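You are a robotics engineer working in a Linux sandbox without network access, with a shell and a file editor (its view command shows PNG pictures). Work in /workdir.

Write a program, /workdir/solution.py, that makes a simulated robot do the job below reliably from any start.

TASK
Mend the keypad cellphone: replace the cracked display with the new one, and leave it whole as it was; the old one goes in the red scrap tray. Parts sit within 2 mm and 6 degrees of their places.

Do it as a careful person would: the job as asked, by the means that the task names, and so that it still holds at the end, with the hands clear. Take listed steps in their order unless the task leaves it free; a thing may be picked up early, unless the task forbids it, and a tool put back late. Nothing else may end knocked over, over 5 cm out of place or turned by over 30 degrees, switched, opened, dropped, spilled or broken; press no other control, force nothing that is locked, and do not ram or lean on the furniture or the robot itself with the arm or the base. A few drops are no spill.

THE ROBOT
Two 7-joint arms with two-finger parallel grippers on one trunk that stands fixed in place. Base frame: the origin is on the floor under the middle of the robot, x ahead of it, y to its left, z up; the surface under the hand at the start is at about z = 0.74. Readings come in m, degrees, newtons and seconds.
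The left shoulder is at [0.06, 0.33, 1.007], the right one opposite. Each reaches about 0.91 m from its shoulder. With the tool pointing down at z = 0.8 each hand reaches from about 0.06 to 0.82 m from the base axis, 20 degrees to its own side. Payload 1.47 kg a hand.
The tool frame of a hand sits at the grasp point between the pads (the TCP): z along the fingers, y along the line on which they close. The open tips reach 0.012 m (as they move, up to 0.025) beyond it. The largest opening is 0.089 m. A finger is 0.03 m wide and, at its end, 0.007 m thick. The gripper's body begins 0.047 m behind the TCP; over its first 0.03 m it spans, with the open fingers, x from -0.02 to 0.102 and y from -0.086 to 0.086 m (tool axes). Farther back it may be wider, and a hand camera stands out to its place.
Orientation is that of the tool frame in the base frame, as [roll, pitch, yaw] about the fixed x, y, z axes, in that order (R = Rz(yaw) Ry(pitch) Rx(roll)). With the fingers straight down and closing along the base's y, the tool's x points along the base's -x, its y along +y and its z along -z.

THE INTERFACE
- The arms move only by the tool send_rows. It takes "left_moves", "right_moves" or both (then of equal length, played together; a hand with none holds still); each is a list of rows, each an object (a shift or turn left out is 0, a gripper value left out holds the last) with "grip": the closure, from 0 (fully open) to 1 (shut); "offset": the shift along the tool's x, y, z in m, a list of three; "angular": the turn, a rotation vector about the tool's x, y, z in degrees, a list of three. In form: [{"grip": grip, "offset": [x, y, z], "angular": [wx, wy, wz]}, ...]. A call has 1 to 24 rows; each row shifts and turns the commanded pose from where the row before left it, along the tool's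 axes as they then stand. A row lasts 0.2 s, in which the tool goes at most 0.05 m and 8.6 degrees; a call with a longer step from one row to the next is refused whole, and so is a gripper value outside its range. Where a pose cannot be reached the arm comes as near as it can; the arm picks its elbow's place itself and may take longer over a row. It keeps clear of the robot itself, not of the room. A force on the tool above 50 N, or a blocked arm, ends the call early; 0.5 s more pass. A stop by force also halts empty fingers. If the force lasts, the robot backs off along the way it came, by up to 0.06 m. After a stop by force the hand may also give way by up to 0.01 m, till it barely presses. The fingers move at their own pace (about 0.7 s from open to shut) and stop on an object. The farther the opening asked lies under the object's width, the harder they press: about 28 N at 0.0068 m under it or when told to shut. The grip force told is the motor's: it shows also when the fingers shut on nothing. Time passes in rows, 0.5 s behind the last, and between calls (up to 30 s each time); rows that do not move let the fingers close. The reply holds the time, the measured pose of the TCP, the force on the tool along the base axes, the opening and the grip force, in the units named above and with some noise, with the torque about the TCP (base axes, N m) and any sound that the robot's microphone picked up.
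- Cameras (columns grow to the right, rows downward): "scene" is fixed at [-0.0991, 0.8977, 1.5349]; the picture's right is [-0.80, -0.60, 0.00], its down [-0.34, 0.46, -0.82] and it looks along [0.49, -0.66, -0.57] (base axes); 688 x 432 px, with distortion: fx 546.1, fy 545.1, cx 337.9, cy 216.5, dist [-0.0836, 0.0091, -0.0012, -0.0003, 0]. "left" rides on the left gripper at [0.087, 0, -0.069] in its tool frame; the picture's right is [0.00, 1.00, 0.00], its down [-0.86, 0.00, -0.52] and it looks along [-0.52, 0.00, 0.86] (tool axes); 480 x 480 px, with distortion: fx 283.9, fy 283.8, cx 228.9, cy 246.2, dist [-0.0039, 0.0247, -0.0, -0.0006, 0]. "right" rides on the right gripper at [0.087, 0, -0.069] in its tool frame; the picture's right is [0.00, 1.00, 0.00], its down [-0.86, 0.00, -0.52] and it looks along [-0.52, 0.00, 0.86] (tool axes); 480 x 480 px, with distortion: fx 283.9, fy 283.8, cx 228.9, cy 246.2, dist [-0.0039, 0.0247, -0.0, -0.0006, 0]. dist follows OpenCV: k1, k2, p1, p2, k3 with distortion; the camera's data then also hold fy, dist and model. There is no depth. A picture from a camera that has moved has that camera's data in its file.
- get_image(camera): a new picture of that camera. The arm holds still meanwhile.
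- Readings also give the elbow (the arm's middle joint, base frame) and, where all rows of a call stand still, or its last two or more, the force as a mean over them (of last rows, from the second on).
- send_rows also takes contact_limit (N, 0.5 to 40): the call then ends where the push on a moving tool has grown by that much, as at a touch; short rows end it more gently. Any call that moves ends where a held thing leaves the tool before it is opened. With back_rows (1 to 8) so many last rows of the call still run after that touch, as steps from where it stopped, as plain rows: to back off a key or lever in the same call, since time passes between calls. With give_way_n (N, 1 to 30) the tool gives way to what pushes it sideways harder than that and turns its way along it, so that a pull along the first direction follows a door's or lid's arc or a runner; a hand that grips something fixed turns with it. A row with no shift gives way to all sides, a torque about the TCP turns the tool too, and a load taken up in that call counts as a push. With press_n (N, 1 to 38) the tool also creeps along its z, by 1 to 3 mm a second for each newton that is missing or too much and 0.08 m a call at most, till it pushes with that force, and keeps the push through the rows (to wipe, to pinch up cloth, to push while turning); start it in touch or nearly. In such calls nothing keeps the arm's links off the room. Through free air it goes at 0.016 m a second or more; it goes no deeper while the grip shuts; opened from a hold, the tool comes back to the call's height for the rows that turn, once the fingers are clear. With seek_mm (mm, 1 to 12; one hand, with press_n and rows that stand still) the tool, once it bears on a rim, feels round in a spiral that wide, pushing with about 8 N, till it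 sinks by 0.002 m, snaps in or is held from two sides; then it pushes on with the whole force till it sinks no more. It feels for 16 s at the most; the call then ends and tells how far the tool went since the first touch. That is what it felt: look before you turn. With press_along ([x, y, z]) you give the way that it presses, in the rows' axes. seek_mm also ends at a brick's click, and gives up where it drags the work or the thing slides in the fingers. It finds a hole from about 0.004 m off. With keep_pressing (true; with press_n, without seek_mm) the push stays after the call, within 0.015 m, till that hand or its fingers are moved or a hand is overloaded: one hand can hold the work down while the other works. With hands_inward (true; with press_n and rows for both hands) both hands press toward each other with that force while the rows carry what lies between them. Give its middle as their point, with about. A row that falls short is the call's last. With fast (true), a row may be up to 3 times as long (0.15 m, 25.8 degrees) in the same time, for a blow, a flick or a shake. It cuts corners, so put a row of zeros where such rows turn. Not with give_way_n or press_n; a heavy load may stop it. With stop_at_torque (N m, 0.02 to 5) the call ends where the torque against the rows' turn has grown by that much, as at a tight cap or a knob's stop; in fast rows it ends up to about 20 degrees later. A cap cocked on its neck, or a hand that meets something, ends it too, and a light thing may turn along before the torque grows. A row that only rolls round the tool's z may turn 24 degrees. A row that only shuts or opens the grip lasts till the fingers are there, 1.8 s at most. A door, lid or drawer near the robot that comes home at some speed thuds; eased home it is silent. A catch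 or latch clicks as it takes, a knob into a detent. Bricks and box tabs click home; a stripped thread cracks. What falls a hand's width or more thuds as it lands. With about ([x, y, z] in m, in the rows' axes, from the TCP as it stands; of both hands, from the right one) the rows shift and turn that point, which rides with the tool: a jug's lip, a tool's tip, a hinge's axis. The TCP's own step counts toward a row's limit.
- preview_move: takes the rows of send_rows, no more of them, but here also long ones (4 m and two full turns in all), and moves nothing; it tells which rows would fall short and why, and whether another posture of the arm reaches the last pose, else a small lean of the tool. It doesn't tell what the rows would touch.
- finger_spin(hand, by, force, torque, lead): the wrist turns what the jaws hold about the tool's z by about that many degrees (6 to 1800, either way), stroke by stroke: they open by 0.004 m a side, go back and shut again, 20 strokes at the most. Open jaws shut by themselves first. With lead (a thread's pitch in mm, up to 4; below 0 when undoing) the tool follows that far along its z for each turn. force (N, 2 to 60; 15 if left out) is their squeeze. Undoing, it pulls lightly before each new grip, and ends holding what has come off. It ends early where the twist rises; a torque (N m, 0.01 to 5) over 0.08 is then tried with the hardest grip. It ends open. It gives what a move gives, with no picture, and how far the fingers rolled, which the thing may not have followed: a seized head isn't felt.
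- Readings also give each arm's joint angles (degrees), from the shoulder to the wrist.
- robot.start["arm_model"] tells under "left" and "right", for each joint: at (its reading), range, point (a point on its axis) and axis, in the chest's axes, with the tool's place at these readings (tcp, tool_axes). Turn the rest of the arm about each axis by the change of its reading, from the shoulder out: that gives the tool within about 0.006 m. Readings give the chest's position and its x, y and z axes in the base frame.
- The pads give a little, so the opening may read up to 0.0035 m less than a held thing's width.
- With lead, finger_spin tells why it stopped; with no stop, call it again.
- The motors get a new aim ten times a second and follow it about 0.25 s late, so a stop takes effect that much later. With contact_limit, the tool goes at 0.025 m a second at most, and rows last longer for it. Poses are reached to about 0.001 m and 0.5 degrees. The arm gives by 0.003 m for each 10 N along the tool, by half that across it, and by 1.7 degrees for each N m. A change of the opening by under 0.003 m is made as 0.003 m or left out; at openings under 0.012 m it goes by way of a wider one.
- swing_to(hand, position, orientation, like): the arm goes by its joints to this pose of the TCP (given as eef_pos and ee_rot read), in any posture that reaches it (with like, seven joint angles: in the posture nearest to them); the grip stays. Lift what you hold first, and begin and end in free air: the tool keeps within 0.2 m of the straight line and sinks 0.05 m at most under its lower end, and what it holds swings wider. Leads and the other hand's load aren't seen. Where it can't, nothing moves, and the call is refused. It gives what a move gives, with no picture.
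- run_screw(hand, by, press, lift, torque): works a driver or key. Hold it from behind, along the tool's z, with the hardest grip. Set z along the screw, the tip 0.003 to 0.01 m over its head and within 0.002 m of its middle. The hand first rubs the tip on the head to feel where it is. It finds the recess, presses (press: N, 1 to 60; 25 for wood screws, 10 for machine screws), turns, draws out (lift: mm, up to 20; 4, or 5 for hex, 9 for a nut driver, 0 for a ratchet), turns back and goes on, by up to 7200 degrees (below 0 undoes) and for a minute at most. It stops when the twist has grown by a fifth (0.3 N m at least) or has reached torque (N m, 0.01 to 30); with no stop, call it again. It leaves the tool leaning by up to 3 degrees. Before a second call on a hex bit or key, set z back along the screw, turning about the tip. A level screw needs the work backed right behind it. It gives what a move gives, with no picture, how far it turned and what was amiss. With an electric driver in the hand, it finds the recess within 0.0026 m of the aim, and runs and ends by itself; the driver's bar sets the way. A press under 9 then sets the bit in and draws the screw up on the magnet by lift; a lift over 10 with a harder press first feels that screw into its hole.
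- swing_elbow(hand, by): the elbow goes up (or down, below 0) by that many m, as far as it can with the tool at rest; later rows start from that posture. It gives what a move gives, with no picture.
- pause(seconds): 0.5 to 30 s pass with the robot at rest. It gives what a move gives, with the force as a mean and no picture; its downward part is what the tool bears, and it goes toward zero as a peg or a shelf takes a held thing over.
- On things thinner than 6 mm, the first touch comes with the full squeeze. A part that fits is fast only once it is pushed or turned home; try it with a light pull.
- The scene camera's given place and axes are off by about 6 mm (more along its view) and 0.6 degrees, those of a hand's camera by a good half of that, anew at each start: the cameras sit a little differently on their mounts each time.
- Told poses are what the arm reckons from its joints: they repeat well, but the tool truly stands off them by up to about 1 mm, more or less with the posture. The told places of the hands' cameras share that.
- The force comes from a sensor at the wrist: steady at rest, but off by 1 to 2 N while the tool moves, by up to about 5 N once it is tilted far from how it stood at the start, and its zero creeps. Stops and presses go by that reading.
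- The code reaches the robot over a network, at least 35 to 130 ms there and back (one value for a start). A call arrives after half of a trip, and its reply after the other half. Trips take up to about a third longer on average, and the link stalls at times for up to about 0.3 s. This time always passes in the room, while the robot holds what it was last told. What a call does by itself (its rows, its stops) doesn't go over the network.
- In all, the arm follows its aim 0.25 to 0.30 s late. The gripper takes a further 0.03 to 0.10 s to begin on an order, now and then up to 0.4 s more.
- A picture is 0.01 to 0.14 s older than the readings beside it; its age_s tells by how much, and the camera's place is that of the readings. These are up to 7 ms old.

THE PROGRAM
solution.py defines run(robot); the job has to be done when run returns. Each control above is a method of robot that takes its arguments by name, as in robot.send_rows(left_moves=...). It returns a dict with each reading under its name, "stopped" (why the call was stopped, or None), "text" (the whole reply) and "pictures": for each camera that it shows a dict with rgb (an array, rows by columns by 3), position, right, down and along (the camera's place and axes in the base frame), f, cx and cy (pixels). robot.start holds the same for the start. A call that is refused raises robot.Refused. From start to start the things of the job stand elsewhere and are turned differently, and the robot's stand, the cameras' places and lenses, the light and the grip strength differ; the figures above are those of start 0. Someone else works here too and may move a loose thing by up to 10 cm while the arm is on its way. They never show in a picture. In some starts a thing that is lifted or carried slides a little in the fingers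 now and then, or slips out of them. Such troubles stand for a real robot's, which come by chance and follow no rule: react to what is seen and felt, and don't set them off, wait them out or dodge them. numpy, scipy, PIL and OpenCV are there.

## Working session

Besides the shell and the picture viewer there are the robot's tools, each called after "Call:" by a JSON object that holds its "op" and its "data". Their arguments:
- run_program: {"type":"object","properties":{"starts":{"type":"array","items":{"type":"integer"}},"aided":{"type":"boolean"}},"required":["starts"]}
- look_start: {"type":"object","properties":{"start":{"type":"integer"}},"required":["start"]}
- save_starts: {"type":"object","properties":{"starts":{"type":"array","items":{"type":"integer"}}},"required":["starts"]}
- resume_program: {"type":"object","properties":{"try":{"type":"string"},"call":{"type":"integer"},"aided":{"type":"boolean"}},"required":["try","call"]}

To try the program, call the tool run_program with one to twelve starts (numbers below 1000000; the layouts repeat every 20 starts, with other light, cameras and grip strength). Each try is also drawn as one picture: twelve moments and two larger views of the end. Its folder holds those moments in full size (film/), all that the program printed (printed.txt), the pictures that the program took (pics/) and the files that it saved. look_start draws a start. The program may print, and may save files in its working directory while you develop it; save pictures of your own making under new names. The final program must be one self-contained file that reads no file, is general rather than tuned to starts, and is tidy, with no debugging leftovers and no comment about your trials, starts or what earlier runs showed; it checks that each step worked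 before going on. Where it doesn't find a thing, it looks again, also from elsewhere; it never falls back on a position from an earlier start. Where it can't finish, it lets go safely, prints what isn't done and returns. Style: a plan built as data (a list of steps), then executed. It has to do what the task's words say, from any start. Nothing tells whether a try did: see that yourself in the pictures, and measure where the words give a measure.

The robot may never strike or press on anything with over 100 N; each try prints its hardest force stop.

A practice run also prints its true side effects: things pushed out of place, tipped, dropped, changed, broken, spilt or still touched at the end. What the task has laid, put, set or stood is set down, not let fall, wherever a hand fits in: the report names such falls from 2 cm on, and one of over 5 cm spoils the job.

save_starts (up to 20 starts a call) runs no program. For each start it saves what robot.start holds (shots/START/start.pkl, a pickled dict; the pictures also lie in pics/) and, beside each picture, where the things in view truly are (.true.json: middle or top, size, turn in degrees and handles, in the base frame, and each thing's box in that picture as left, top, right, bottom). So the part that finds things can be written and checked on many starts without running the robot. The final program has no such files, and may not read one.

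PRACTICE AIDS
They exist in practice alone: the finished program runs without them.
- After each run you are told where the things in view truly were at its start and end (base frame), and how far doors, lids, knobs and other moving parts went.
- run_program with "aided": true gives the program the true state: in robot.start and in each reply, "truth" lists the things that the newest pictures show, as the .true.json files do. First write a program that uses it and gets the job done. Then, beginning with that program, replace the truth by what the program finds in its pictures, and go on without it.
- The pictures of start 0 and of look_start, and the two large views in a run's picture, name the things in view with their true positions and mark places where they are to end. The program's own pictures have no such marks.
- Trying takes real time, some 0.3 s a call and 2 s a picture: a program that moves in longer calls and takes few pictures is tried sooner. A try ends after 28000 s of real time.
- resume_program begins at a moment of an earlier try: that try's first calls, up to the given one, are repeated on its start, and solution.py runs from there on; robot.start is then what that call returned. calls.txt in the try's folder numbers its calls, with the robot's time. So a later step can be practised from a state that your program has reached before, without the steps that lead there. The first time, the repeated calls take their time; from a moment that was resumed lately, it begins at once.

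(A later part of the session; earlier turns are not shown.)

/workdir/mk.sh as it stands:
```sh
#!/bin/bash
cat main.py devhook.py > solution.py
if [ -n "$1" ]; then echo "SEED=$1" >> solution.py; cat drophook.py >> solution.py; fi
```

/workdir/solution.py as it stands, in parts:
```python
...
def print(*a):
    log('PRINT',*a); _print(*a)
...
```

```bash
cd /workdir && sed -n 700,1050p main.py
```

```text
        return (out > WRIST_NEAR + 0.08) & (out < WRIST_FAR - 0.02)

    def leaned_to_reach(self, tool):
        """The tool's pose, leaned about its fingertips if the wrist would be too near or far."""
        outward = np.append(tool[:2, 3] - self.shoulder[:2, 3], 0) / distance(tool, self.shoulder)
        tips = level(*(tool @ level(0, 0, finger_length(0)))[:3, 3])
        for angle in sorted(np.arange(-35, 36, 5) * DEG, key=abs):
            leaned = tips @ frame(turn(angle * np.cross(outward, UP))) @ np.linalg.inv(tips) @ tool
            wrist = leaned @ level(0, 0, -WRIST_BEHIND_TCP)
            if WRIST_NEAR < distance(wrist, self.shoulder) < WRIST_FAR:
                return leaned
        return tool


# ---------------------------------------------------------------- the job

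WORKING_HAND, HELPING_HAND = "left", "right"
# Where the camera stands round a fallen part, along the phone and across it: one set at a time.
STATIONS = (((0.015, 0), (0.01, -0.06), (0.07, -0.01)),
            ((0.03, -0.04), (0.01, 0.04), (0.06, 0.02)),
            ((0.015, -0.07), (0.06, -0.04), (0.02, -0.015)))
# Where it stands to look further afield: along the phone, across it, and the hand's turn (degrees).
SURVEY = ((0.09, 0, 0), (0.2, 0, 0), (0.09, -0.1, -25), (0.09, 0.08, 25), (-0.04, 0, 0),
          (0.2, -0.12, 20), (-0.04, -0.12, -20))
# Where it stands over the table to look for the phone.
SWEEP = ((0.45, -0.12), (0.45, 0.05), (0.45, -0.25), (0.55, -0.12), (0.35, -0.12), (0.45, 0.2))
# The hand's poses for calibrating: along the phone, its turn (degrees) and its height over it.
CALIBRATION = ((0, 0, 0.16), (0, -50, 0.07), (0, 40, 0.07), (0, 0, 0.045), (-0.035, 0, 0.055))


class Grip(NamedTuple):
    tool: np.ndarray            # the tool's pose
    span: float                 # the part's size between the fingers
    play: float = PLAY          # by so much the fingers open wider
    slack: float = 1.5 * MM     # so much higher up they would still hold it

    def way_up(self):
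        """The steepest direction in which the fingers pass by the part."""
        up = UP - self.tool[2, 1] * self.tool[:3, 1]
        return up / np.linalg.norm(up)


def usual_grip(part, pose):
    return Grip(upright(pose) @ grip_on(part), part.width)


class Job:
    def __init__(self, robot):
        self.robot = robot
        self.arm, self.other = Arm(robot, WORKING_HAND), Arm(robot, HELPING_HAND)
        self.table = TABLE_ABOUT
        self.phone = None       # the cover's pose on the whole phone
        self.far_side = 1       # the sign of the phone's y that points away from the robot
        self.untouched = set()  # the parts that still sit as they did
        self.fallen = set()     # the parts that may lie anyhow
        self.failed = []        # the grips that have failed since the last good one
        self.stations = deque(STATIONS)
        self.where = {}         # part: its pose when last seen
        self.seat = {}          # part: its pose in the whole phone
        self.held = None        # the part in the hand
        self.span = None        # its size between the fingers
        self.grasp = None       # its pose in the tool's frame
        self.origin = None      # the tool's pose where it was picked up

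    # ---- moving

    def go(self, goal, step=0.03, rest=0):
        """A move through free air."""
        arm = self.arm
        arrived = arm.move(goal, step, rest)
        lagging = arrived and not arm.near_aim()
        if lagging or arm.lost_hold and not self.held:
            arrived = arm.move(goal, step, rest=2)
        self.check_hold()
        if not arrived or not arm.near_aim():
            arm.aim = arm.pose
            raise Setback(f"the hand didn't get where it should ({arm.stopped or 'held back'})")

    def check_hold(self):
        part = self.held
        if part and (self.arm.lost_hold or self.arm.opening < self.span - 4 * MM):
            self.let_go(tidily=False)
            raise Setback(f"the {part.name} slipped out of the fingers")

    def let_go(self, tidily):
        """Note where the held part is left."""
        face, self.held = self.held, None
        pose = self.arm.pose @ self.grasp
        self.where[face.front] = levelled(pose)
        self.fallen.discard(face.front)
        if not tidily or face is not face.front:
            self.fallen.add(face.front)

    def travel(self, goal):
        """Up, across and down: a part is carried low, an empty hand clears what stands about."""
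        if self.arm.wound_up and not self.held and distance(self.arm.aim, goal) > 0.1:
            self.arm.unwind()
        start = self.arm.aim
        if self.held:
            clear = self.carry_height()
        else:
            clear = self.table + (0.15 if distance(start, goal) > 0.1 else 0.075)
        height = max(clear, goal[2, 3], min(start[2, 3], self.table + OVER_ALL))
        stops = [start, goal]
        if self.held is COVER and distance(start, goal) > 0.03:
            # The cover goes end first: should it fall by the holder, both its sides stay free.
            stops[1:1] = [level(*stop[:3, 3], self.crosswise()) @ FINGERS_DOWN for stop in stops]
        for stop in (at_height(stop, max(height, stop[2, 3])) for stop in stops):
            if not agree(stop, self.arm.aim, MM, 5 * DEG) and not agree(stop, goal, MM, 5 * DEG):
                self.go(stop, 0.02 if self.held else 0.03)
        self.go(goal, 0.02 if self.held else 0.03, rest=2)

    def crosswise(self):
        """The heading across the phone, away from the robot."""
        return heading(self.phone) + self.far_side * np.pi / 2

    def underhang(self, tool):
        """How far the held part would reach down below the tool in this pose."""
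        part = self.held
        underside = box(0, 0, part.length / MM, part.width / MM, ANY, z=-part.height / MM)["at"]
        return tool[2, 3] - apply(tool @ self.grasp, underside)[:, 2].min()

    def carry_height(self):
        return self.table + CARRY + self.underhang(self.arm.aim)

    def camera_over(self, pose, x, pitch, z):
        """The tool's pose at height z whose camera is over a point on the x axis of this pose."""
        spot = levelled(pose) @ level(x, 0, 0)
        tool = at_height(spot @ frame(turn([0, -pitch, 0])) @ FINGERS_DOWN, z)
        offset = (tool[:3, :3] @ self.arm.camera[:3, 3]) * [1, 1, 0]
        return self.arm.leaned_to_reach(shifted(tool, -offset))

    # ---- finding

    def floors(self, part):
        heights = {TRAY: (0,), OLD: (0, TRAY_FLOOR, PAD, SHELL)}.get(part.front, (0, PAD, SHELL))
        return [self.table + h for h in heights]

    def over_phone(self, pose):
        x, y, _ = apply(np.linalg.inv(self.phone), pose[:3, 3])
        return abs(x) < COVER.length / 2 and abs(y) < COVER.width / 2

    def search(self, views, faces, near, radius, turned=np.pi):
        finds = []
        for face in faces:
            if all(find.share <= SURE for find in finds):
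                found = search(views, face, near, radius, self.floors(face), turned)
                finds += filter(self.plausible, found)
        return best_first(finds)

    def plausible(self, find):
        """No part lies inside the table or the phone; a display in the tray isn't the new one."""
        if find.face.front is NEW and TRAY in self.where and self.in_tray(find.pose):
            return False
        return find.pose[2, 3] > self.table + (SHELL if self.over_phone(find.pose) else 0)

    def look_from(self, tool):
        """A view with the empty hand in this pose; None where that is out of reach."""
        try:
            self.travel(tool)
        except Setback:
            if self.arm.fell_short:
                return None
            raise
        self.arm.jaws(FULL_OPENING)
        return self.arm.look()

    def close_look(self, part, guess):
        """Find a part that lies face up at the guess or near it."""
        for _ in range(3):
            z = self.carry_height() if self.held else max(guess[2, 3] + 0.055, self.table + 0.08)
            self.travel(self.camera_over(guess, part.look_from, part.pitch, z))
            if not self.held:
                self.arm.jaws(part.width + PLAY)
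            views = [self.arm.look()]
            model = ON_PHONE.get(part, part) if self.on_phone(guess) else part
            finds = (self.search(views, [model], guess, 0.015, 10 * DEG)
                     or self.search(views, [part], guess, 0.11))
            if not finds:
                break
            if agree(levelled(guess), levelled(finds[0].pose), 0.012, 12 * DEG):
                return finds[0]._replace(face=part)
            guess = finds[0].pose
        return None

    def look_round(self, part, guess):
        """Find a part that lies anyhow near the guess, in views from three places."""
        z = self.table + 0.07 + 0.6 * part.length
        for _ in range(2):
            centre = level(*guess[:3, 3], heading(self.phone))
            stations = [self.camera_over(centre @ level(x, y * self.far_side, 0), 0, 14 * DEG, z)
                        for x, y in self.stations[0]]
            views = list(filter(None, map(self.look_from, stations)))
            finds = views and self.search(views, part.faces, guess, 0.07)
            if not finds:
                self.stations.rotate(-1)
                return None
            if distance(guess, finds[0].pose) < 0.025:
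                break
            guess = finds[0].pose
        return finds[0]

    def survey(self, part, near):
        """Look for a part from higher up and from several sides; yields what seems to be it."""
        middle, z = level(*near[:3, 3], heading(self.phone)), self.table + 0.2
        for x, y, yaw in SURVEY:
            centre = middle @ level(x - 0.09, y * self.far_side, 0, yaw * DEG)
            view = self.look_from(self.camera_over(centre, 0.09, 0, z))
            if view:
                finds = self.search([view], part.faces, level(*centre[:3, 3], heading(near)), 0.2)
                yield from (find.pose for find in finds[:3])

    def locate(self, part):
        """Find a part where it was last seen or, with an empty hand, anywhere about."""
        look = self.look_round if part in self.fallen else self.close_look
        known = self.where.get(part)
        find = None if known is None else look(part, known)
        if not find and not self.held:
            guesses = (guess for near in (known, self.phone) if near is not None
                       for guess in self.survey(part, near))
            find = next(filter(None, (look(part, guess) for guess in guesses)), None)
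        if not find:
            if part is not TRAY:
                self.fallen.add(part)
            raise Setback(f"the {part.name} isn't to be seen")
        self.where[part] = find.pose
        return find

    def overview(self, x):
        """A picture of the table on the robot's side of the phone, from this far along it."""
        self.arm.jaws(FULL_OPENING)
        station = self.phone @ level(x, -0.07 * self.far_side, 0)
        self.travel(self.camera_over(station, 0, 0, self.table + 0.27))
        return self.arm.look()

    def parking_spot(self, part, yaw):
        """A pose for the part on bare table near the phone, on the robot's side of it."""
        plane = level(*self.phone[:2, 3], self.table, yaw)
        along = 0.05 if part is COVER else -0.04
        wish = apply(self.phone, np.array([along, -0.1 * self.far_side, 0]))
        for x, room in ((0.14, 0.035), (0.22, 0.028), (0.1, 0.02)):
            table = TableMap(self.overview(x), plane)
            table.leave_out(part, self.where[part])
            spots = table.spots(part.length + room, part.width + 2 * room)
            spots = spots[(apply(np.linalg.inv(self.phone), spots)[:, 1] * self.far_side <= 0)
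                          & self.arm.reaches(spots)]
            if len(spots):
                x, y, _ = spots[np.linalg.norm(spots - wish, axis=1).argmin()]
                return level(x, y, self.table + part.height, yaw)
        raise Setback(f"there is no room for the {part.name}")

    def ground(self, points, but):
        """The heights under some points: of the table, the holder, the tray and other parts."""
        def inside(pose, length, width):
            local = apply(np.linalg.inv(levelled(pose)), points)[:, :2]
            return (abs(local) < np.array([length, width]) / 2 + MM).all(1)

        tops = [inside(self.phone @ level(x, y, 0), length, width) * height
                for x, y, length, width, height in np.array(BLOCKS) * MM]
        for part, pose in self.where.items():
            if part is not but and not self.on_phone(pose):
                solid = inside(pose, part.length, part.width)
                if part is TRAY:
                    solid &= ~inside(pose, part.length - 0.012, part.width - 0.012)
                tops.append(solid * (pose[2, 3] - self.table))
        return self.table + np.max(tops, 0)

    # ---- handling

    def overlap(self, part, grip):
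        """How far the open hand would reach into the ground."""
        hand = apply(grip.tool, hand_outline(grip.span, grip.play))
        return (self.ground(hand, part.front) - hand[:, 2]).max()

    def failures(self, grip):
        return sum(agree(grip.tool, other.tool, 6 * MM, 20 * DEG) for other in self.failed)

    def cramped(self, find):
        """Whether the hand can't take a part in the usual way."""
        grip = usual_grip(find.face, find.pose)
        return (tilt(find.pose) > 22 * DEG or self.failures(grip) > 1
                or not self.on_phone(find.pose) and self.overlap(find.face, grip) > 2 * MM)

    def grips(self, part, pose):
        """The grips on a part's sides or ends that leave the hand room, each with its merit."""
        for closing, along, span, side in ((pose[:3, 1], pose[:3, 0], part.width, part.length),
                                           (pose[:3, 0], pose[:3, 1], part.length, part.width)):
            if span + PLAY > FULL_OPENING or abs(closing[2]) > 0.5:
                continue
            ahead = np.cross(closing, UP) / np.linalg.norm(closing[:2])
            if ahead @ (self.phone[:3, 0] + self.far_side * self.phone[:3, 1]) < 0:
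                ahead, closing = -ahead, -closing
            axes = np.column_stack([ahead, closing, np.cross(ahead, closing)])
            core = pose[:3, 3] - 0.7 * part.height * pose[:3, 2]
            line = core + np.arange(-side / 2 + 3 * MM, side / 2 - 3 * MM, MM)[:, None] * along
            for play, pitch, offset in product((PLAY, PLAY / 2), (0, 14, -14, 28, -28),
                                               np.linspace(-0.75, 0.75, 25)):
                tips = frame(axes @ turn([0, pitch * DEG, 0]), core + offset * side * along)
                grip = Grip(tips @ level(0, 0, finger_length(span)) @ FINGERS_DOWN, span, play)
                rise = max(self.overlap(part, grip) + 0.2 * MM, -6 * MM)
                grip = grip._replace(tool=shifted(grip.tool, rise * grip.way_up()),
                                     slack=grip.slack + max(-rise, 0))
                x, _, z = apply(np.linalg.inv(grip.tool), line).T
                between = (abs(x) < FINGER_HALF_WIDTH) & (z < finger_length(span)) & (z > 0)
                held = MM * between.sum()
                if held > 3.5 * MM and self.overlap(part, grip) < 0:
                    askew = np.arccos(min(tips[:3, 2] @ pose[:3, 2], 1))
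                    awkward = abs(offset) + askew + tilt(tips) / 2 + (play < PLAY)
                    yield grip, min(held / 0.02, 1) - 0.4 * awkward

    def move_clear(self, find):
        """Take a cramped part wherever the hand has room, and lay it on bare table."""
        part, pose = find.face, upright(find.pose)
        self.fallen.add(part.front)
        grips = list(self.grips(part, pose))
        if not grips:
            raise Setback(f"the fingers have no room round the {part.name}")
        grip, _ = max(grips, key=lambda g: g[1] - self.failures(g[0]))
        spot = self.parking_spot(part.front, heading(pose))
        self.hover(part, grip, 0.02)
        self.close_on(part, pose, grip)
        tool = level(0, 0, 0, heading(grip.tool)) @ FINGERS_DOWN
        tool = shifted(tool, spot[:3, 3] - (tool @ self.grasp)[:3, 3])
        self.set_down(at_height(tool, self.table + self.underhang(tool)) @ self.grasp)
        self.fallen.add(part.front)

    def turn_over(self, find):
        """Pass a part that lies face down to the other hand, which lays it down face up."""
        part, back = find.face.front, find.face
        spot = self.parking_spot(part, heading(self.phone))
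        self.pick(find)
        meeting = frame(turn([-90 * DEG * self.arm.side, 0, 0]), [0.36, 0, self.table + 0.2])
        self.go(at_height(self.arm.aim, meeting[2, 3]))
        self.go(self.tool_for(meeting), rest=2)
        self.arm.settle(self.arm.aim)

        over = finger_length(part.width) - part.height - 1.5 * MM
        grip = level(-back.grip_x, 0, over, np.pi) @ FINGERS_DOWN
        tool = meeting @ frame(turn([np.pi, 0, 0]), -UP * part.height) @ grip
        self.other.jaws(part.width + 0.016)
        for goal, step in ((tool @ level(0, 0, -0.06), 0.03), (tool, 0.01)):
            if not self.other.move(goal, step, rest=2):
                raise Setback("the other hand didn't get there")
        self.other.settle(tool)
        self.other.jaws(part.width - 8 * MM)
        if abs(self.other.opening - part.width) > 2.5 * MM:
            raise Setback(f"the other hand missed the {part.name}")

        self.arm.jaws(part.width + 0.016)
        self.arm, self.other = self.other, self.arm
        self.held, self.grasp, self.origin = part, np.linalg.inv(grip), spot @ grip
```

```bash
cd /workdir && sed -n 1050,1381p main.py; cat devhook.py; cat drophook.py; cat lg.sh sum.sh post.sh
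```

```text
        self.held, self.grasp, self.origin = part, np.linalg.inv(grip), spot @ grip
        self.make_room()
        self.go(at_height(self.origin, meeting[2, 3]))
        self.go(at_height(self.origin, self.carry_height()))
        self.set_down(spot)
        self.fallen.add(part)
        self.change_back()

    def change_back(self):
        """The working hand takes over again."""
        if self.arm.hand != WORKING_HAND:
            self.arm.move(at_height(self.arm.aim, self.table + 0.25))
            self.arm, self.other = self.other, self.arm
            self.other.step_aside()

    def make_ready(self, part, find=None, any_face=False):
        """Find a part so that it can be picked up: if need be it is moved clear or turned over."""
        for _ in range(5):
            find = find or self.locate(part)
            if self.cramped(find):
                self.move_clear(find)
            elif find.face is part or any_face:
                return find
            else:
                self.turn_over(find)
            find = None
        raise Setback(f"the {part.name} doesn't come to lie well")

    def hover(self, part, grip, height):
        """Bring the open fingers to some way over a grip."""
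        above = shifted(grip.tool, height * grip.way_up())
        self.travel(shifted(above, max(self.table + 0.075 - above[2, 3], 0) * grip.way_up()))
        self.arm.jaws(grip.span + grip.play)
        if self.arm.feel(above, 5 * MM, 5.0):
            self.failed.append(grip)
            raise Setback(f"something is in the way over the {part.name}")
        self.go(above, rest=1)

    def pick(self, find):
        """Take a part by its long sides, after a last look from just above."""
        part = find.face
        self.hover(part, usual_grip(part, find.pose), part.grip_depth + 6 * MM)
        last = self.arm.look()
        pose = upright(fit_lying([*find.views, last], part, find.pose, self.floors(part))[0])
        if fit([last], part, pose, HELD)[1] < MATCH / 2:
            self.failed.append(usual_grip(part, pose))
            raise Setback(f"the {part.name} has been moved")
        if part in self.untouched and agree(pose, self.seat[part], 1.5 * MM, 1.5 * DEG):
            self.seat[part] = pose
        self.untouched.discard(part)
        grip = usual_grip(part, pose)
        self.go(shifted(grip.tool, (part.grip_depth + 2 * MM) * grip.way_up()), 0.01)
        self.close_on(part, pose, grip)

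    def close_on(self, part, pose, grip):
        """Feel down round a part, shut the fingers on it and lift it."""
        arm, tool = self.arm, grip.tool
        self.failed.append(grip)
        arm.settle(arm.aim)
        if arm.feel(tool):
            short = arm.pose[2, 3] - tool[2, 3]
            if short > grip.slack:
                raise Setback(f"the fingers met something before they were round the {part.name}")
            tool = shifted(tool, max(short + 0.8 * MM, 0) * grip.way_up())
            self.go(tool)
        arm.settle(tool)
        grasp, self.origin = np.linalg.inv(arm.pose) @ pose, arm.aim
        arm.jaws(grip.span - 8 * MM)
        if abs(arm.opening - grip.span) > 2.5 * MM:
            raise Setback(f"the fingers missed the {part.name}")
        self.held, self.span, self.grasp = part, grip.span, grasp
        self.go(shifted(arm.aim, UP * 0.02), 2 * MM)
        self.failed.clear()
        self.go(at_height(arm.aim, self.carry_height()), 0.01)

    def check_grasp(self, view):
        """See how the part lies in the fingers now."""
        part, expected = self.held, self.arm.pose @ self.grasp
        guesses = [expected @ level(x * MM, 0, z * MM) for x in (0, -4, 4, -8, 8) for z in (0, -3)]
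        fits = [fit([view], part, guess, SLID) for guess in guesses]
        slid, slid_share = max(fits, key=lambda f: f[1])
        steady, steady_share = fit([view], part, expected, HELD)
        near = [share for pose, share in fits if agree(pose, expected, 2.5 * MM, 4 * DEG)]
        usual = max([steady_share, *near])
        if max(slid_share, usual) < MATCH * 0.7:
            raise Setback(f"the {part.name} doesn't lie in the fingers as it should")
        self.grasp = np.linalg.inv(self.arm.pose) @ (slid if slid_share - DOUBT > usual else steady)

    def tool_for(self, pose):
        return pose @ np.linalg.inv(self.grasp)

    def release(self):
        self.arm.jaws(self.span + PLAY)
        self.let_go(tidily=True)
        self.go(shifted(self.arm.aim, UP * 0.015), 5 * MM)

    def lower(self, tool, slack):
        """From carrying height, feel down to where the held part should meet the ground."""
        self.go(shifted(tool, UP * slack), 0.01)
        touched = self.arm.feel_down(tool[2, 3] - 8 * MM)
        self.check_hold()
        if not touched or self.arm.pose[2, 3] > tool[2, 3] + 0.015:
            raise Setback(f"the ground under the {self.held.name} isn't where it should be")

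    def set_down(self, pose):
        tool = self.arm.leaned_to_reach(self.tool_for(pose))
        self.travel(at_height(tool, self.table + CARRY + self.underhang(tool)))
        self.lower(tool, 0.022)
        self.release()

    def bring_to_seat(self, seat, tolerance):
        """Carry the held part to just over its seat and lower it till it touches."""
        arm = self.arm
        self.travel(at_height(self.tool_for(seat), self.carry_height()))
        self.check_grasp(arm.look())
        self.go(shifted(self.tool_for(seat), UP * 6 * MM), 0.01, rest=2)
        self.check_grasp(arm.look())
        tool = self.tool_for(seat)
        self.go(shifted(tool, UP * 3 * MM), 0.01)
        arm.settle(arm.aim, tolerance)
        touched = arm.feel_down(tool[2, 3] - 4 * MM)
        self.check_hold()
        if not touched:
            raise Setback(f"the {self.held.name} didn't meet its seat")
        return tool

    def recover(self):
        """Make the hand empty and free: a part that it holds goes back where it came from."""
        arm, cornered = self.arm, self.arm.fell_short
        self.other.jaws(FULL_OPENING)
        self.other.step_aside()
        if self.held and arm.opening > self.span - 4 * MM:
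            height = max(arm.aim[2, 3], self.carry_height())
            arm.move(at_height(arm.aim, height), 0.01)
            arm.move(at_height(self.origin, height), 0.02)
            arm.feel_down(self.origin[2, 3] - 0.015)
        if self.held:
            arm.jaws(self.span + PLAY)
            self.let_go(tidily=False)
        elif arm.aim[2, 3] < self.table + 0.07:
            arm.jaws(arm.opening + 0.015)
        if not arm.near_aim():
            arm.aim = arm.pose
        arm.escape(at_height(arm.aim, max(arm.aim[2, 3], self.table + 0.09)))
        self.change_back()
        if cornered:
            self.arm.unwind()

    # ---- the steps

    def make_room(self):
        if not self.other.step_aside():
            raise Setback("the other hand is in the way")

    def rest(self):
        """Bring the open hand up into free air, with the elbow high."""
        self.arm.unwind()
        self.arm.jaws(FULL_OPENING)
        if self.arm.wound_up or self.arm.pose[2, 3] < self.table + OVER_ALL:
            raise Setback("the arm hasn't come to its rest pose")

    def glimpse_phone(self):
        """The cover's rough pose, from the first pictures or else from stations over the table."""
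        middle, floors = level(0.48, 0, 0), [self.table + SHELL]
        if COVER not in self.where:
            for arm in (self.arm, self.other):
                view = View(self.robot.start["pictures"][arm.hand])
                for find in search([view], COVER, middle, 0.25, floors):
                    return levelled(find.pose)
        for x, y in SWEEP:
            self.travel(self.camera_over(level(x, y, 0, -90 * DEG), 0, 0, self.table + 0.31))
            for find in search([self.arm.look()], COVER, level(x, y + 0.1, 0), 0.25, floors):
                return levelled(find.pose)
        raise Setback("the phone isn't to be seen")

    def measure_phone(self):
        """Find the phone, feel its height, and calibrate the hand's camera on its keypad."""
        arm = self.arm
        arm.mount = np.zeros(6)
        cover = self.where[COVER] = self.glimpse_phone()
        sightings = []
        for x, yaw, height in CALIBRATION:
            self.travel(cover @ level(x, 0, height, yaw * DEG) @ FINGERS_DOWN)
            view = arm.look()
            rotations = [turn(UP * (heading(cover) + 2 * DEG * k)) for k in range(-3, 4)]
            guesses = [cover, *rough_matches(view, COVER, cover[:3, 3], 0.02, rotations)]
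            pose, share = max((fit([view], COVER, g, ANYHOW) for g in guesses), key=lambda f: f[1])
            if share > 0.85:
                sightings.append(Sighting(view, COVER, pose, 1.2))
                cover = levelled(pose)
        if len(sightings) < 4:
            raise Setback("the phone isn't seen well enough")
        _, cover = calibrate(sightings, cover)

        opening = 0.032         # the fingers then come down beside the window
        arm.jaws(opening)
        self.travel(cover @ level(DISPLAY_X, 0, finger_length(opening) + 0.015) @ FINGERS_DOWN)
        if not arm.feel_down(arm.aim[2, 3] - 0.03):
            raise Setback("the phone wasn't felt")
        top = arm.pose[2, 3] - finger_length(opening)
        self.go(shifted(arm.aim, UP * 0.02), 0.01)
        arm.mount, cover = calibrate(sightings, at_height(cover, top))
        self.table = top - COVER_TOP
        self.phone = cover
        for part, x in ((COVER, 0), (RETAINER, DISPLAY_X), (OLD, DISPLAY_X)):
            self.seat[part] = cover @ level(x, 0, SHELL + part.height - COVER_TOP)
        self.where.update(self.seat)
        self.untouched = set(self.seat)
        self.far_side = np.sign(cover[:2, 1] @ cover[:2, 3])

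    def take_stock(self, *parts):
        """See that these are there before the phone is taken apart."""
        views = [(self.overview(x), self.phone @ level(x - 0.14, 0, 0)) for x in (0.22, 0.02)]
        for part in parts:
            finds = [find for view, middle in views
                     for find in self.search([view], [part], middle, 0.25)]
            if finds:
                self.where[part] = best_first(finds)[0].pose
            self.locate(part)

    def on_phone(self, pose):
        return pose[2, 3] > self.table + SHELL - 5 * MM and distance(pose, self.phone) < 0.09

    def take_off(self, part):
        """Pull a part off the phone and lay it on the table, face up and with room round it."""
        find = self.make_ready(part)
        spot = self.parking_spot(part, self.crosswise() if part is COVER else heading(self.phone))
        if distance(find.pose, spot) > 0.03:
            self.pick(find)
            self.set_down(spot)
            if self.on_phone(self.locate(part).pose):
                raise Setback(f"the {part.name} is still on the phone")

    def in_tray(self, pose):
        x, y, z = apply(np.linalg.inv(self.where[TRAY]), pose[:3, 3])
        return abs(x) < TRAY.length / 2 - 0.008 and abs(y) < TRAY.width / 2 - 0.008 and z < -0.004

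    def scrap(self, part):
        """Lay a part in the scrap tray."""
        self.locate(TRAY)
        find = self.locate(part)
        if self.in_tray(find.pose):
            return
        self.pick(self.make_ready(part, find, any_face=True))
        self.set_down(at_height(self.locate(TRAY).pose, self.table + TRAY_FLOOR + part.height))
        self.locate(TRAY)
        if not self.in_tray(self.locate(part).pose):
            raise Setback(f"the {part.name} isn't in the tray")

    def between_ribs(self, find):
        seat, pose = self.seat[OLD], find.pose
        return (find.face is NEW and self.on_phone(pose)
                and agree(at_height(pose, seat[2, 3]), seat, 0.9 * MM, 1.4 * DEG))

    def lay_in(self, part):
        """Lay a display between the ribs of the phone."""
        find = self.locate(part)
        if self.between_ribs(find):
            return
        self.pick(self.make_ready(part, find))
        tool = self.bring_to_seat(self.seat[OLD], 0.25 * MM)
        self.arm.settle(at_height(tool, self.arm.pose[2, 3]), 0.25 * MM)
        if self.arm.pose[2, 3] > tool[2, 3] + 0.5 * MM:
            self.arm.feel_down(tool[2, 3] - MM)
        self.release()
        if not self.between_ribs(self.locate(part)):
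            raise Setback(f"the {part.name} doesn't lie between the ribs")

    def sits_square(self, part):
        """Whether a part is seen on its seat, snapped home or not."""
        pose, seat = self.locate(part).pose, self.seat[part]
        return distance(pose, seat) < 1.5 * MM and agree(pose, seat, 3 * MM, 3.5 * DEG)

    def snap_on(self, part):
        """Put a part on its seat and press it home: in the grip, then if need be from above."""
        arm, seat = self.arm, self.seat[part]
        if part is RETAINER and (part in self.fallen or self.on_phone(self.where[part])):
            self.take_off(RETAINER)     # it may have shifted the display
            self.lay_in(NEW)
        self.pick(self.make_ready(part))
        arm.clicked = False
        self.bring_to_seat(seat, 0.4 * MM)
        arm.press(17)
        self.release()
        if not arm.clicked and self.sits_square(part):
            opening = 0.023
            arm.jaws(opening)
            self.travel(seat @ level(0, 0, finger_length(opening) + 5 * MM) @ FINGERS_DOWN)
            arm.settle(arm.aim)
            arm.feel_down(arm.aim[2, 3] - 0.01)
            arm.press(40)
            self.go(shifted(arm.aim, UP * 0.015), 5 * MM)
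        if not self.sits_square(part) or not arm.clicked:
            raise Setback(f"the {part.name} hasn't snapped home")


PLAN = [
    ("move the other hand aside", Job.make_room, ()),
    ("raise the working arm's elbow", Job.rest, ()),
    ("measure the phone", Job.measure_phone, ()),
    ("find the new display and the scrap tray", Job.take_stock, (NEW, TRAY)),
    ("take off the cover", Job.take_off, (COVER,)),
    ("take off the retainer", Job.take_off, (RETAINER,)),
    ("put the cracked display in the scrap tray", Job.scrap, (OLD,)),
    ("lay in the new display", Job.lay_in, (NEW,)),
    ("snap on the retainer", Job.snap_on, (RETAINER,)),
    ("snap on the cover", Job.snap_on, (COVER,)),
    ("take the hand away", Job.rest, ()),
]
ATTEMPTS = 10


def attempt(job, name, action, arguments):
    """Try a step once; where it fails, say why and free the hands."""
    try:
        action(job, *arguments)
        return True
    except (Setback, job.robot.Refused) as trouble:
        print(f"{name}: {trouble}")
    with suppress(job.robot.Refused):
        job.recover()
    return False


def run(robot):
    job = Job(robot)
    for number, step in enumerate(PLAN):
        if not any(attempt(job, *step) for _ in range(ATTEMPTS)):
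            left = PLAN[number:-1] if attempt(job, *PLAN[-1]) else PLAN[number:]
            print("Not done: " + "; ".join(name for name, _, _ in left))
            return
    print("The phone is mended.")


# ======== development hooks (not part of the final program)
import pickle, time as _time, traceback
np.set_printoptions(precision=2,suppress=True,linewidth=200)
LOG=open('log.txt','w'); _J={}
def log(*a):
    LOG.write(' '.join(str(x) for x in a)+'\n'); LOG.flush()
_print=print
def print(*a):
    log('PRINT',*a); _print(*a)
def rel(A,B):
    D=np.linalg.inv(A)@B; return np.concatenate([D[:3,3]*1000,turn_vector(D[:3,:3])/DEG])
def ps(T): return None if T is None else '%s y%.2f t%.1f'%(T[:3,3]*1000,heading(T)/DEG,tilt(T)/DEG)
def _wrap(cls,name,after):
    f=getattr(cls,name)
    def g(self,*a,**k):
        r=f(self,*a,**k); after(self,r,*a,**k); return r
    setattr(cls,name,g)
def _note(self,r,reply):
    _J['n']=_J.get('n',-2)+1; _J['t']=reply.get('time')
    if self.hand=='left': _J.setdefault('post',[]).append([reply['left_elbow'][2],*reply['left_joint angles'][:3]])
    ex=[l[:170] for l in reply.get('text','').split('\n') if l and not l.startswith(('left_','right_','left joints','right joints','chest','time','stops so')) and 'as much as' not in l]
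    if ex and _J['n']>0: log('    [%d] t%s'%(_J['n'],_J['t']),ex,'w',self.opening,'F',self.force)
_wrap(Arm,'note',_note)
def _look(self):
    g=self.robot.get_image(camera=self.hand); p=g['pictures'][self.hand]; _J['n']+=1
    view=View(p,self.mount); self.pose=view.told@np.linalg.inv(self.camera)
    d=dict(p); d['mount']=self.mount; d['truth']=g.get('truth'); d['pose']=self.pose; d['w']=self.opening
    pickle.dump(d,open('v%03d.pkl'%_J['n'],'wb')); view.n=_J['n']
    return view
Arm.look=_look
_fit=fit; _last=[]; _two=[]
def fit(views,part,guess,spread,*a):
    r=_fit(views,part,guess,spread,*a); _last.append(r[1]); return r
_fl=fit_lying
def fit_lying(views,part,guess,floors):
    r=_fl(views,part,guess,floors); _two.append(r[1]); return r
_pk=Job.pick
def _pick(self,find):
    log('   pick',find.face.name,'back'*(find.face is not find.face.front),ps(find.pose)); _pk(self,find); log('   picked d',rel(find.pose,self.origin@self.grasp))
Job.pick=_pick
_se=search
def search(views,part,*a):
    _two.clear(); R=_se(views,part,*a); r=R[0].pose if R else None; j=_J['job']; _two.sort(reverse=True)
    log('   see v%s'%getattr(views[0],'n','-'),part.name+' back'*(part in part.front.faces[1:]),'x%d'%len(views),ps(r),len(R),'q%.2f'%R[0].share if R else '',np.array(_two[:3]),
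        ('seat '+str(rel(j.seat.get(part.front,j.seat.get(OLD)),r)[[0,1,2,5]])) if r is not None and part is not TRAY and j.seat and j.on_phone(r) else ''); return R
_co=Job.close_on; _mc=Job.move_clear
def _move_clear(self,f):
    log('   clear',f.face.name,'back'*(f.face is not f.face.front),'at',rel(self.phone,levelled(f.pose))[[0,1,2,5]].round()+[0,0,40,0],'tilt %.0f'%(tilt(f.pose)/DEG))
    def co(part,pose,grip):
        log('   clear grip span %.0f'%(grip.span*1000),'tool in part',rel(pose,grip.tool@level(0,0,finger_length(grip.span))@FINGERS_DOWN).round(),'hand tilt %.0f yaw %.0f'%(tilt(grip.tool)/DEG,heading(grip.tool)/DEG)); _co(self,part,pose,grip)
    self.close_on=co
    try: _mc(self,f)
    finally: del self.close_on
Job.move_clear=_move_clear
_to=Job.turn_over
def _turn(self,f):
    log('   turn over'); _to(self,f); log('   turned')
Job.turn_over=_turn
_cg=Job.check_grasp
def _check_grasp(self,view):
    g=self.grasp; _last.clear()
    try: _cg(self,view)
    finally: log('   grasp v%s'%view.n,rel(g,self.grasp),'q slid %.2f held %.2f'%(max(_last[:-1]),_last[-1]),'w',self.arm.opening)
Job.check_grasp=_check_grasp
_wrap(Arm,'feel',lambda s,r,g,*a:log('   feel',r,'z %.1f to %.1f'%(s.pose[2,3]*1000,g[2,3]*1000),s.force) if r or not a else 0)
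_wrap(Job,'bring_to_seat',lambda s,r,seat,tol:log('   at seat',rel(seat,s.arm.pose@s.grasp),s.arm.force))
_cal=calibrate
def calibrate(*a):
    m,c=_cal(*a); log('   phone',ps(c),'mount',m[:3]*1000,m[3:]/DEG); return m,c
_wrap(Job,'parking_spot',lambda s,r,p,y:log('   spot',rel(s.phone,r)[:2]))
_mv=Arm.move; _pr=Arm.press
def _press(self,limit):
    fs=[]
    def mv(*a,**k):
        r=_mv(self,*a,**k); fs.append('%.0f/%.0f/%.0f@%.1f'%(*self.force,self.pose[2,3]*1000%100)); return r
    self.move=mv; _pr(self,limit); del self.move; log('   press',limit,self.clicked,' '.join(fs[-5:]),'w',self.opening)
Arm.press=_press
_jw=Arm.jaws
def _jaws(self,o):
    _jw(self,o)
    if self.opening>o+0.003 and o<0.08: log('   gripped',self.opening,ps(self.pose),self.force)
Arm.jaws=_jaws
_wrap(Job,'__init__',lambda s,r,robot:_J.update(job=s))
def _step(name,action):
    def g(job,*a):
        P=np.array(_J['post']); _J['post']=_J['post'][-1:]; log('   posture elbow %.3f j1 %.0f..%.0f j2 %.0f..%.0f j3 %.0f..%.0f'%(P[:,0].min(),P[:,1].min(),P[:,1].max(),P[:,2].min(),P[:,2].max(),P[:,3].min(),P[:,3].max()))
        _J['step']=name; log('STEP',name,'call',_J['n'],'t',_J['t'],'cpu %.0f'%_time.process_time()); action(job,*a)
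    return g
PLAN=[(n,_step(n,a),x) for n,a,x in PLAN]
_wrap(Arm,'unwind',lambda s,r:log('   unwind',ps(s.pose),s.wound_up,s.stopped))

# ---- development only: let go of a part at a random point of a carry, to practise the recovery
_mv0=Arm.move; _dropped=set(); P_DROP=0.8
def _dmove(self,goal,step=0.03,rest=0,**o):
    j=_J['job']
    if 'rng' not in _J: _J['rng']=np.random.default_rng(int(j.robot.start['pictures']['left']['rgb'].sum())+SEED)
    rng=_J['rng']
    if j.held and self is j.arm and distance(self.aim,goal)>0.075 and _J['step'] not in _dropped:
        _dropped.add(_J['step'])
        if rng.random()<P_DROP:
            a=self.aim; w=j.span; name=j.held.name
            f=rng.uniform(0.08,0.55) if 'take off' in _J['step'] else rng.uniform(0.5,0.92) if 'snap' in _J['step'] else rng.uniform(0.1,0.9)
            shift=goal[:3,3]-a[:3,3]; spin=turn_vector(a[:3,:3].T@goal[:3,:3])
            n=int(np.ceil(max(np.linalg.norm(shift)/0.02,np.linalg.norm(spin)/(7*DEG))))
            k=int(f*n); fr=f*n-k
            steps=([fr/n] if fr>0.02 else [])+[1/n]*k; m=len(steps); steps+=[1/n]*min(2,n-k-1)+[0]
            rows=[]; done=0
            for i,s in enumerate(steps):
                r={"offset":(shift@a[:3,:3]@turn(spin*done)*s).tolist(),"angular":(spin*s/DEG).tolist()}; done+=s
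                if i>=m: r['grip']=1-(w+0.004)/FULL_OPENING
                rows.append(r)
            self.send(rows); self.send([{"grip":1-(w-0.008)/FULL_OPENING}])
            v=self.look(); d=pickle.load(open('v%03d.pkl'%v.n,'rb'))
            for t in d['truth'] or []:
                if name in t['name'] and 'centre' in t: log('DEVDROP',name,'f%.2f'%f,(rel(j.phone,level(*t['centre'],t['yaw']*DEG))[[0,1,2,5]]+[0,0,40,0]).round(),'tilt',t['tilt'])
            self.aim=self.pose; self.lost_hold=True; self.stopped='dev drop'
            return False
    return _mv0(self,goal,step,rest,**o)
Arm.move=_dmove
#!/bin/bash
# lg.sh N [pattern]: condensed logs of the last N runs
for d in $(ls -d runs/* | tail -$1); do echo "=== $d"; grep -E "${2:-PRINT|stopped|thud|Error}" $d/log.txt | cut -c1-${3:-170}; done
#!/bin/bash
for d in $(ls -dt runs/* | head -$1 | sort); do echo "=== $d"; grep -E "${2:-DEVDROP|PRINT|clear|turn|spot}" $d/log.txt | grep -v "slipped out" | cut -c1-${3:-140} | head -${4:-40}; done
#!/bin/bash
./lg.sh $1 "posture|unwind|out of reach" 120 | awk '/===/{printf "\n%s: ",$2} /posture/{printf "%s/%s ",$5,$9} /unwind/{printf "UNWIND "} /\[.*out of reach/{printf "SHORT "}'; echo
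```

```bash
cd /workdir && cp main.py main_v12.py && ./mk.sh 3 && python3 -c "import ast;ast.parse(open('solution.py').read())" && echo ok
```

```text
ok
```

Call:
{"op": "run_program", "data": {"starts": [4,8,13,15], "aided": true}}

```text
start 4: the program ran to its end; ended at 1032 s after 586 calls; force stops 0; side effects: none; picture: runs/051_start4/film.png
truly, at the start (base frame, m): new display middle [0.355, 0.175, 0.755], turned -88.0 degrees; steel display retainer middle [0.508, 0.043, 0.775], turned -90.0 degrees; blue keypad cover middle [0.508, 0.017, 0.777], turned -90.0 degrees; cracked display middle [0.508, 0.043, 0.775], turned -90.0 degrees; red scrap tray top [0.513, -0.151, 0.744], turned -90.0 degrees; small parts board middle [0.427, 0.178, 0.746], turned -88.0 degrees; screen spray bottle middle [0.523, 0.33, 0.797], turned -90.0 degrees; teal spray cap middle [0.378, 0.332, 0.758], turned 90.0 degrees; black spray nozzle middle [0.443, 0.335, 0.748], turned 90.0 degrees; red scrap tray middle [0.513, -0.151, 0.752], turned -90.0 degrees; keypad cellphone leaflet middle [0.758, 0.036, 0.873], turned -86.0 degrees
truly, at the end (base frame, m): new display middle [0.508, 0.043, 0.775], turned -90.0 degrees; steel display retainer middle [0.508, 0.043, 0.775], turned -90.0 degrees; blue keypad cover middle [0.508, 0.017, 0.777], turned -90.0 degrees; cracked display middle [0.512, -0.151, 0.746], turned -90.0 degrees; red scrap tray top [0.513, -0.151, 0.744], turned -90.0 degrees; small parts board middle [0.427, 0.178, 0.746], turned -88.0 degrees; screen spray bottle middle [0.523, 0.33, 0.797], turned -90.0 degrees; teal spray cap middle [0.378, 0.332, 0.758], turned 90.0 degrees; black spray nozzle middle [0.443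, 0.335, 0.748], turned 90.0 degrees; keypad cellphone leaflet middle [0.758, 0.036, 0.873], turned -86.0 degrees; red scrap tray middle [0.513, -0.151, 0.752], turned -90.0 degrees
take off the retainer: the retainer slipped out of the fingers
lay in the new display: the new display slipped out of the fingers
snap on the retainer: the retainer slipped out of the fingers
snap on the cover: the cover slipped out of the fingers
The phone is mended.

start 8: the program ran to its end; ended at 974 s after 575 calls; force stops 0; side effects: none; picture: runs/051_start8/film.png
truly, at the start (base frame, m): new display middle [0.382, 0.139, 0.755], turned -88.0 degrees; steel display retainer middle [0.458, -0.007, 0.775], turned -90.0 degrees; blue keypad cover middle [0.458, -0.033, 0.777], turned -90.0 degrees; cracked display middle [0.458, -0.007, 0.775], turned -90.0 degrees; red scrap tray top [0.463, -0.201, 0.744], turned -90.0 degrees; screen spray bottle middle [0.473, 0.28, 0.797], turned -90.0 degrees; red scrap tray middle [0.463, -0.201, 0.752], turned -90.0 degrees; teal spray cap middle [0.328, 0.282, 0.758], turned 90.0 degrees; small parts board middle [0.454, 0.141, 0.746], turned -88.0 degrees; black spray nozzle middle [0.393, 0.285, 0.748], turned 90.0 degrees
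truly, at the end (base frame, m): new display middle [0.458, -0.006, 0.775], turned -90.0 degrees; steel display retainer middle [0.458, -0.007, 0.775], turned -90.0 degrees; blue keypad cover middle [0.458, -0.033, 0.777], turned -90.0 degrees; cracked display middle [0.463, -0.201, 0.746], turned 90.0 degrees; red scrap tray top [0.463, -0.201, 0.744], turned -90.0 degrees; screen spray bottle middle [0.473, 0.28, 0.797], turned -90.0 degrees; small parts board middle [0.454, 0.141, 0.746], turned -88.0 degrees; teal spray cap middle [0.328, 0.282, 0.758], turned 90.0 degrees; black spray nozzle middle [0.393, 0.285, 0.748], turned 90.0 degrees; keypad cellphone leaflet middle [0.725, -0.045, 0.873], turned -98.0 degrees
take off the cover: the cover slipped out of the fingers
take off the retainer: the retainer slipped out of the fingers
put the cracked display in the scrap tray: the cracked display slipped out of the fingers
lay in the new display: the new display slipped out of the fingers
snap on the retainer: the retainer slipped out of the fingers
snap on the cover: the cover slipped out of the fingers
The phone is mended.

start 13: the program ran to its end; ended at 1058 s after 573 calls; force stops 0; side effects: none; picture: runs/051_start13/film.png
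truly, at the start (base frame, m): new display middle [0.278, 0.197, 0.755], turned -102.0 degrees; steel display retainer middle [0.408, 0.043, 0.775], turned -90.0 degrees; blue keypad cover middle [0.408, 0.017, 0.777], turned -90.0 degrees; cracked display middle [0.408, 0.043, 0.775], turned -90.0 degrees; red scrap tray top [0.413, -0.151, 0.744], turned -90.0 degrees; red scrap tray middle [0.413, -0.151, 0.752], turned -90.0 degrees; keypad cellphone leaflet middle [0.686, 0.012, 0.873], turned -94.0 degrees; small parts board middle [0.348, 0.183, 0.746], turned -102.0 degrees; screen spray bottle middle [0.423, 0.33, 0.797], turned -90.0 degrees; teal spray cap middle [0.278, 0.332, 0.758], turned 90.0 degrees; black spray nozzle middle [0.343, 0.335, 0.748], turned 90.0 degrees
truly, at the end (base frame, m): new display middle [0.408, 0.043, 0.775], turned -90.0 degrees; steel display retainer middle [0.408, 0.043, 0.775], turned -90.0 degrees; blue keypad cover middle [0.408, 0.017, 0.777], turned -90.0 degrees; cracked display middle [0.414, -0.151, 0.746], turned -90.0 degrees; red scrap tray top [0.413, -0.151, 0.744], turned -90.0 degrees; small parts board middle [0.348, 0.183, 0.746], turned -102.0 degrees; screen spray bottle middle [0.423, 0.33, 0.797], turned -90.0 degrees; keypad cellphone leaflet middle [0.686, 0.012, 0.873], turned -94.0 degrees; black spray nozzle middle [0.343, 0.335, 0.748], turned 90.0 degrees; teal spray cap middle [0.278, 0.332, 0.758], turned 90.0 degrees; red scrap tray middle [0.413, -0.151, 0.752], turned -90.0 degrees
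take off the cover: the cover slipped out of the fingers
take off the retainer: the retainer slipped out of the fingers
put the cracked display in the scrap tray: the cracked display slipped out of the fingers
snap on the retainer: the retainer slipped out of the fingers
The phone is mended.

start 15: the program ran to its end; ended at 1544 s after 841 calls; force stops 0; side effects: none; picture: runs/051_start15/film.png
truly, at the start (base frame, m): new display middle [0.349, 0.167, 0.755], turned -80.0 degrees; steel display retainer middle [0.408, 0.043, 0.775], turned -90.0 degrees; blue keypad cover middle [0.408, 0.017, 0.777], turned -90.0 degrees; cracked display middle [0.408, 0.043, 0.775], turned -90.0 degrees; red scrap tray top [0.413, -0.151, 0.744], turned -90.0 degrees; screen spray bottle middle [0.423, 0.33, 0.797], turned -90.0 degrees; red scrap tray middle [0.413, -0.151, 0.752], turned -90.0 degrees; small parts board middle [0.42, 0.179, 0.746], turned -80.0 degrees; black spray nozzle middle [0.343, 0.335, 0.748], turned 90.0 degrees; teal spray cap middle [0.278, 0.332, 0.758], turned 90.0 degrees; keypad cellphone leaflet middle [0.667, 0.02, 0.873], turned -86.0 degrees
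truly, at the end (base frame, m): new display middle [0.408, 0.043, 0.775], turned -90.0 degrees; steel display retainer middle [0.408, 0.043, 0.775], turned -90.0 degrees; blue keypad cover middle [0.408, 0.017, 0.777], turned -90.0 degrees; cracked display middle [0.413, -0.15, 0.746], turned -90.0 degrees; red scrap tray top [0.413, -0.151, 0.744], turned -90.0 degrees; small parts board middle [0.42, 0.179, 0.746], turned -80.0 degrees; screen spray bottle middle [0.423, 0.33, 0.797], turned -90.0 degrees; keypad cellphone leaflet middle [0.667, 0.02, 0.873], turned -86.0 degrees; black spray nozzle middle [0.343, 0.335, 0.748], turned 90.0 degrees; teal spray cap middle [0.278, 0.332, 0.758], turned 90.0 degrees; red scrap tray middle [0.413, -0.151, 0.752], turned -90.0 degrees
take off the cover: the cover slipped out of the fingers
take off the retainer: the retainer slipped out of the fingers
put the cracked display in the scrap tray: the cracked display slipped out of the fingers
put the cracked display in the scrap tray: the fingers missed the cracked display
lay in the new display: the new display slipped out of the fingers
snap on the retainer: the retainer slipped out of the fingers
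snap on the cover: the cover slipped out of the fingers
The phone is mended.
```

```bash
cd /workdir && ./post.sh 4; ./sum.sh 4 "DEVDROP|turn|clear " 130 20; cp main.py solution.py && cmp main.py solution.py && python3 -c "import solution; print(len(solution.PLAN))" && grep -n -i -E "open\(|pickle|truth|log\(|debug|trial|start [0-9]|earlier" solution.py; md5sum solution.py
```

```text
runs/051_start13: 52..52/-18..-18 52..52/-18..-18 UNWIND 30..54/-21..0 29..35/0..13 25..47/-23..21 41..60/-13..6 40..70/-27..15 42..52/-11..9 -20..52/-27..10 26..42/3..10 30..49/3..8 23..48/-20..5 37..50/-13..6 11..45/-50..36 4..31/10..36 UNWIND 
runs/051_start15: 72..72/-47..-47 72..72/-47..-47 UNWIND 30..78/-47..0 29..35/0..13 22..44/-15..21 38..58/-9..9 58..74/-22..-2 57..68/-25..-6 58..83/-36..-7 73..83/-48..-30 UNWIND 30..157/-134..6 31..68/-18..16 35..60/-32..-7 43..102/-72..-3 78..102/-72..-36 UNWIND 8..117/-90..31 4..17/25..47 -100..18/27..141 UNWIND 
runs/051_start4: 38..38/-16..-16 38..38/-16..-16 UNWIND 32..42/-16..-2 28..40/-5..7 27..44/-22..8 43..75/-28..-5 52..76/-29..-23 -15..63/-41..-7 30..50/-9..-4 28..45/-23..-4 36..47/-19..-8 30..46/-13..0 25..44/-9..11 28..47/-2..5 8..40/-1..26 UNWIND 
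runs/051_start8: 62..62/-23..-23 62..62/-23..-23 UNWIND 30..62/-28..0 30..44/-1..14 29..46/-16..14 44..67/-20..0 53..68/-20..1 36..63/-2..8 33..45/1..17 18..36/12..17 28..47/10..22 8..37/8..20 13..21/12..18 8..23/18..32 -2..16/26..44 -3..33/29..39 -19..30/25..66 UNWIND 
=== runs/051_start13
DEVDROP cover f0.30 [  3. -38.  30.  93.] tilt 29
   clear cover  at [  4. -40.  34.  93.] tilt 29
   clear grip span 47 tool in part [-17.  -0. -10.   0.   1.   0.] hand tilt 28 yaw 3
DEVDROP retainer f0.35 [-35. -73.   2. -12.] tilt 180
   turn over
   turned
DEVDROP cracked display f0.29 [ 7.  3. 36. -1.] tilt 3
DEVDROP retainer f0.80 [-28. -36.  18.   2.] tilt 60
   clear retainer  at [-28. -37.  18.   2.] tilt 61
   clear grip span 46 tool in part [  0. -11.  -3. -26.  26.  87.] hand tilt 28 yaw 1
=== runs/051_start15
DEVDROP cover f0.46 [ 23. -50.  26.  95.] tilt 23
   clear cover  at [ 23. -52.  29.  95.] tilt 23
   clear grip span 47 tool in part [ -2.  -0. -10.  -0.   9.   0.] hand tilt 14 yaw 5
DEVDROP retainer f0.53 [-36. -60.   3.   1.] tilt 0
   clear retainer  at [-36. -60.   4.   1.] tilt 0
   clear grip span 46 tool in part [ 0. -0. -4.  0.  0. 90.] hand tilt 0 yaw 1
DEVDROP cracked display f0.75 [93.  4. 16. -6.] tilt 45
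   clear cracked display  at [95.  4. 16. -7.] tilt 45
   clear grip span 33 tool in part [  9.  -0.  -2.   0. -45.  -0.] hand tilt 0 yaw -96
DEVDROP new display f0.62 [-74. -36.  10.   2.] tilt 10
   clear new display  at [-74. -36.  12.   2.] tilt 9
   clear grip span 40 tool in part [ 0. -9. -4.  4. -4. 90.] hand tilt 14 yaw 2
DEVDROP retainer f0.82 [-31. -33.  19.  -0.] tilt 62
   clear retainer  at [-31. -35.  19.   0.] tilt 63
   clear grip span 46 tool in part [  0. -12.  -0. -49.  49.  80.] hand tilt 0 yaw 0
DEVDROP cover f0.60 [ 24. -48.  36. 103.] tilt 11
   clear cover  at [ 23. -49.  31. 103.] tilt 24
   clear grip span 47 tool in part [ -2.   0. -10.  -0.  10.  -0.] hand tilt 14 yaw 13
=== runs/051_start4
DEVDROP retainer f0.24 [-27. -61.   6.  19.] tilt 168
   clear retainer back at [-27. -60.   7.  19.] tilt 14
   clear grip span 46 tool in part [  0.  -5.  -5. -11.  11.  90.] hand tilt 1 yaw 19
   turn over
   turned
DEVDROP new display f0.43 [-95. -85.   5.  -0.] tilt 11
DEVDROP retainer f0.69 [-22. -42.   8.  -2.] tilt 18
   clear retainer  at [-22. -42.  10.  -2.] tilt 19
   clear grip span 46 tool in part [  0. -15.  -5. -15.  15.  89.] hand tilt 1 yaw -2
DEVDROP cover f0.55 [ 24. -53.  34. 105.] tilt 12
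   clear cover  at [ 24. -51.  30. 106.] tilt 24
   clear grip span 47 tool in part [ -2.   0. -10.  -0.  10.  -0.] hand tilt 15 yaw 15
=== runs/051_start8
DEVDROP cover f0.18 [  8. -71.  23.  98.] tilt 20
DEVDROP retainer f0.42 [-34. -51.   8.   2.] tilt 12
   clear retainer  at [-34. -52.   9.   2.] tilt 13
   clear grip span 46 tool in part [ 0. -0. -5.  1. -1. 90.] hand tilt 14 yaw 2
DEVDROP cracked display f0.90 [ 104.    0.   15. -180.] tilt 141
   clear cracked display back at [104.  -2.  16.   0.] tilt 38
   clear grip span 33 tool in part [-5. -0. -6.  0. 38.  0.] hand tilt 0 yaw -90
DEVDROP new display f0.13 [-137.  -61.   12.  -24.] tilt 11
DEVDROP retainer f0.86 [-27. -15.  37.  -1.] tilt 8
DEVDROP cover f0.65 [ 35. -54.  25.  93.] tilt 21
11
358:    grey = np.log(np.maximum(image.mean(2), 0) + 30)
366:    return np.std(np.log(np.maximum(image, 0) + 20)) < 0.07
372:    colour = np.log(np.maximum(view.sample(view.project(apply(pose, rim))[None])[0], 0) + 20)
496:        image = np.log(np.maximum(cv2.GaussianBlur(image, (0, 0), 0.8), 0) + 20)
e09b0e6087c55010ff37133b2c4129d6  solution.py
```

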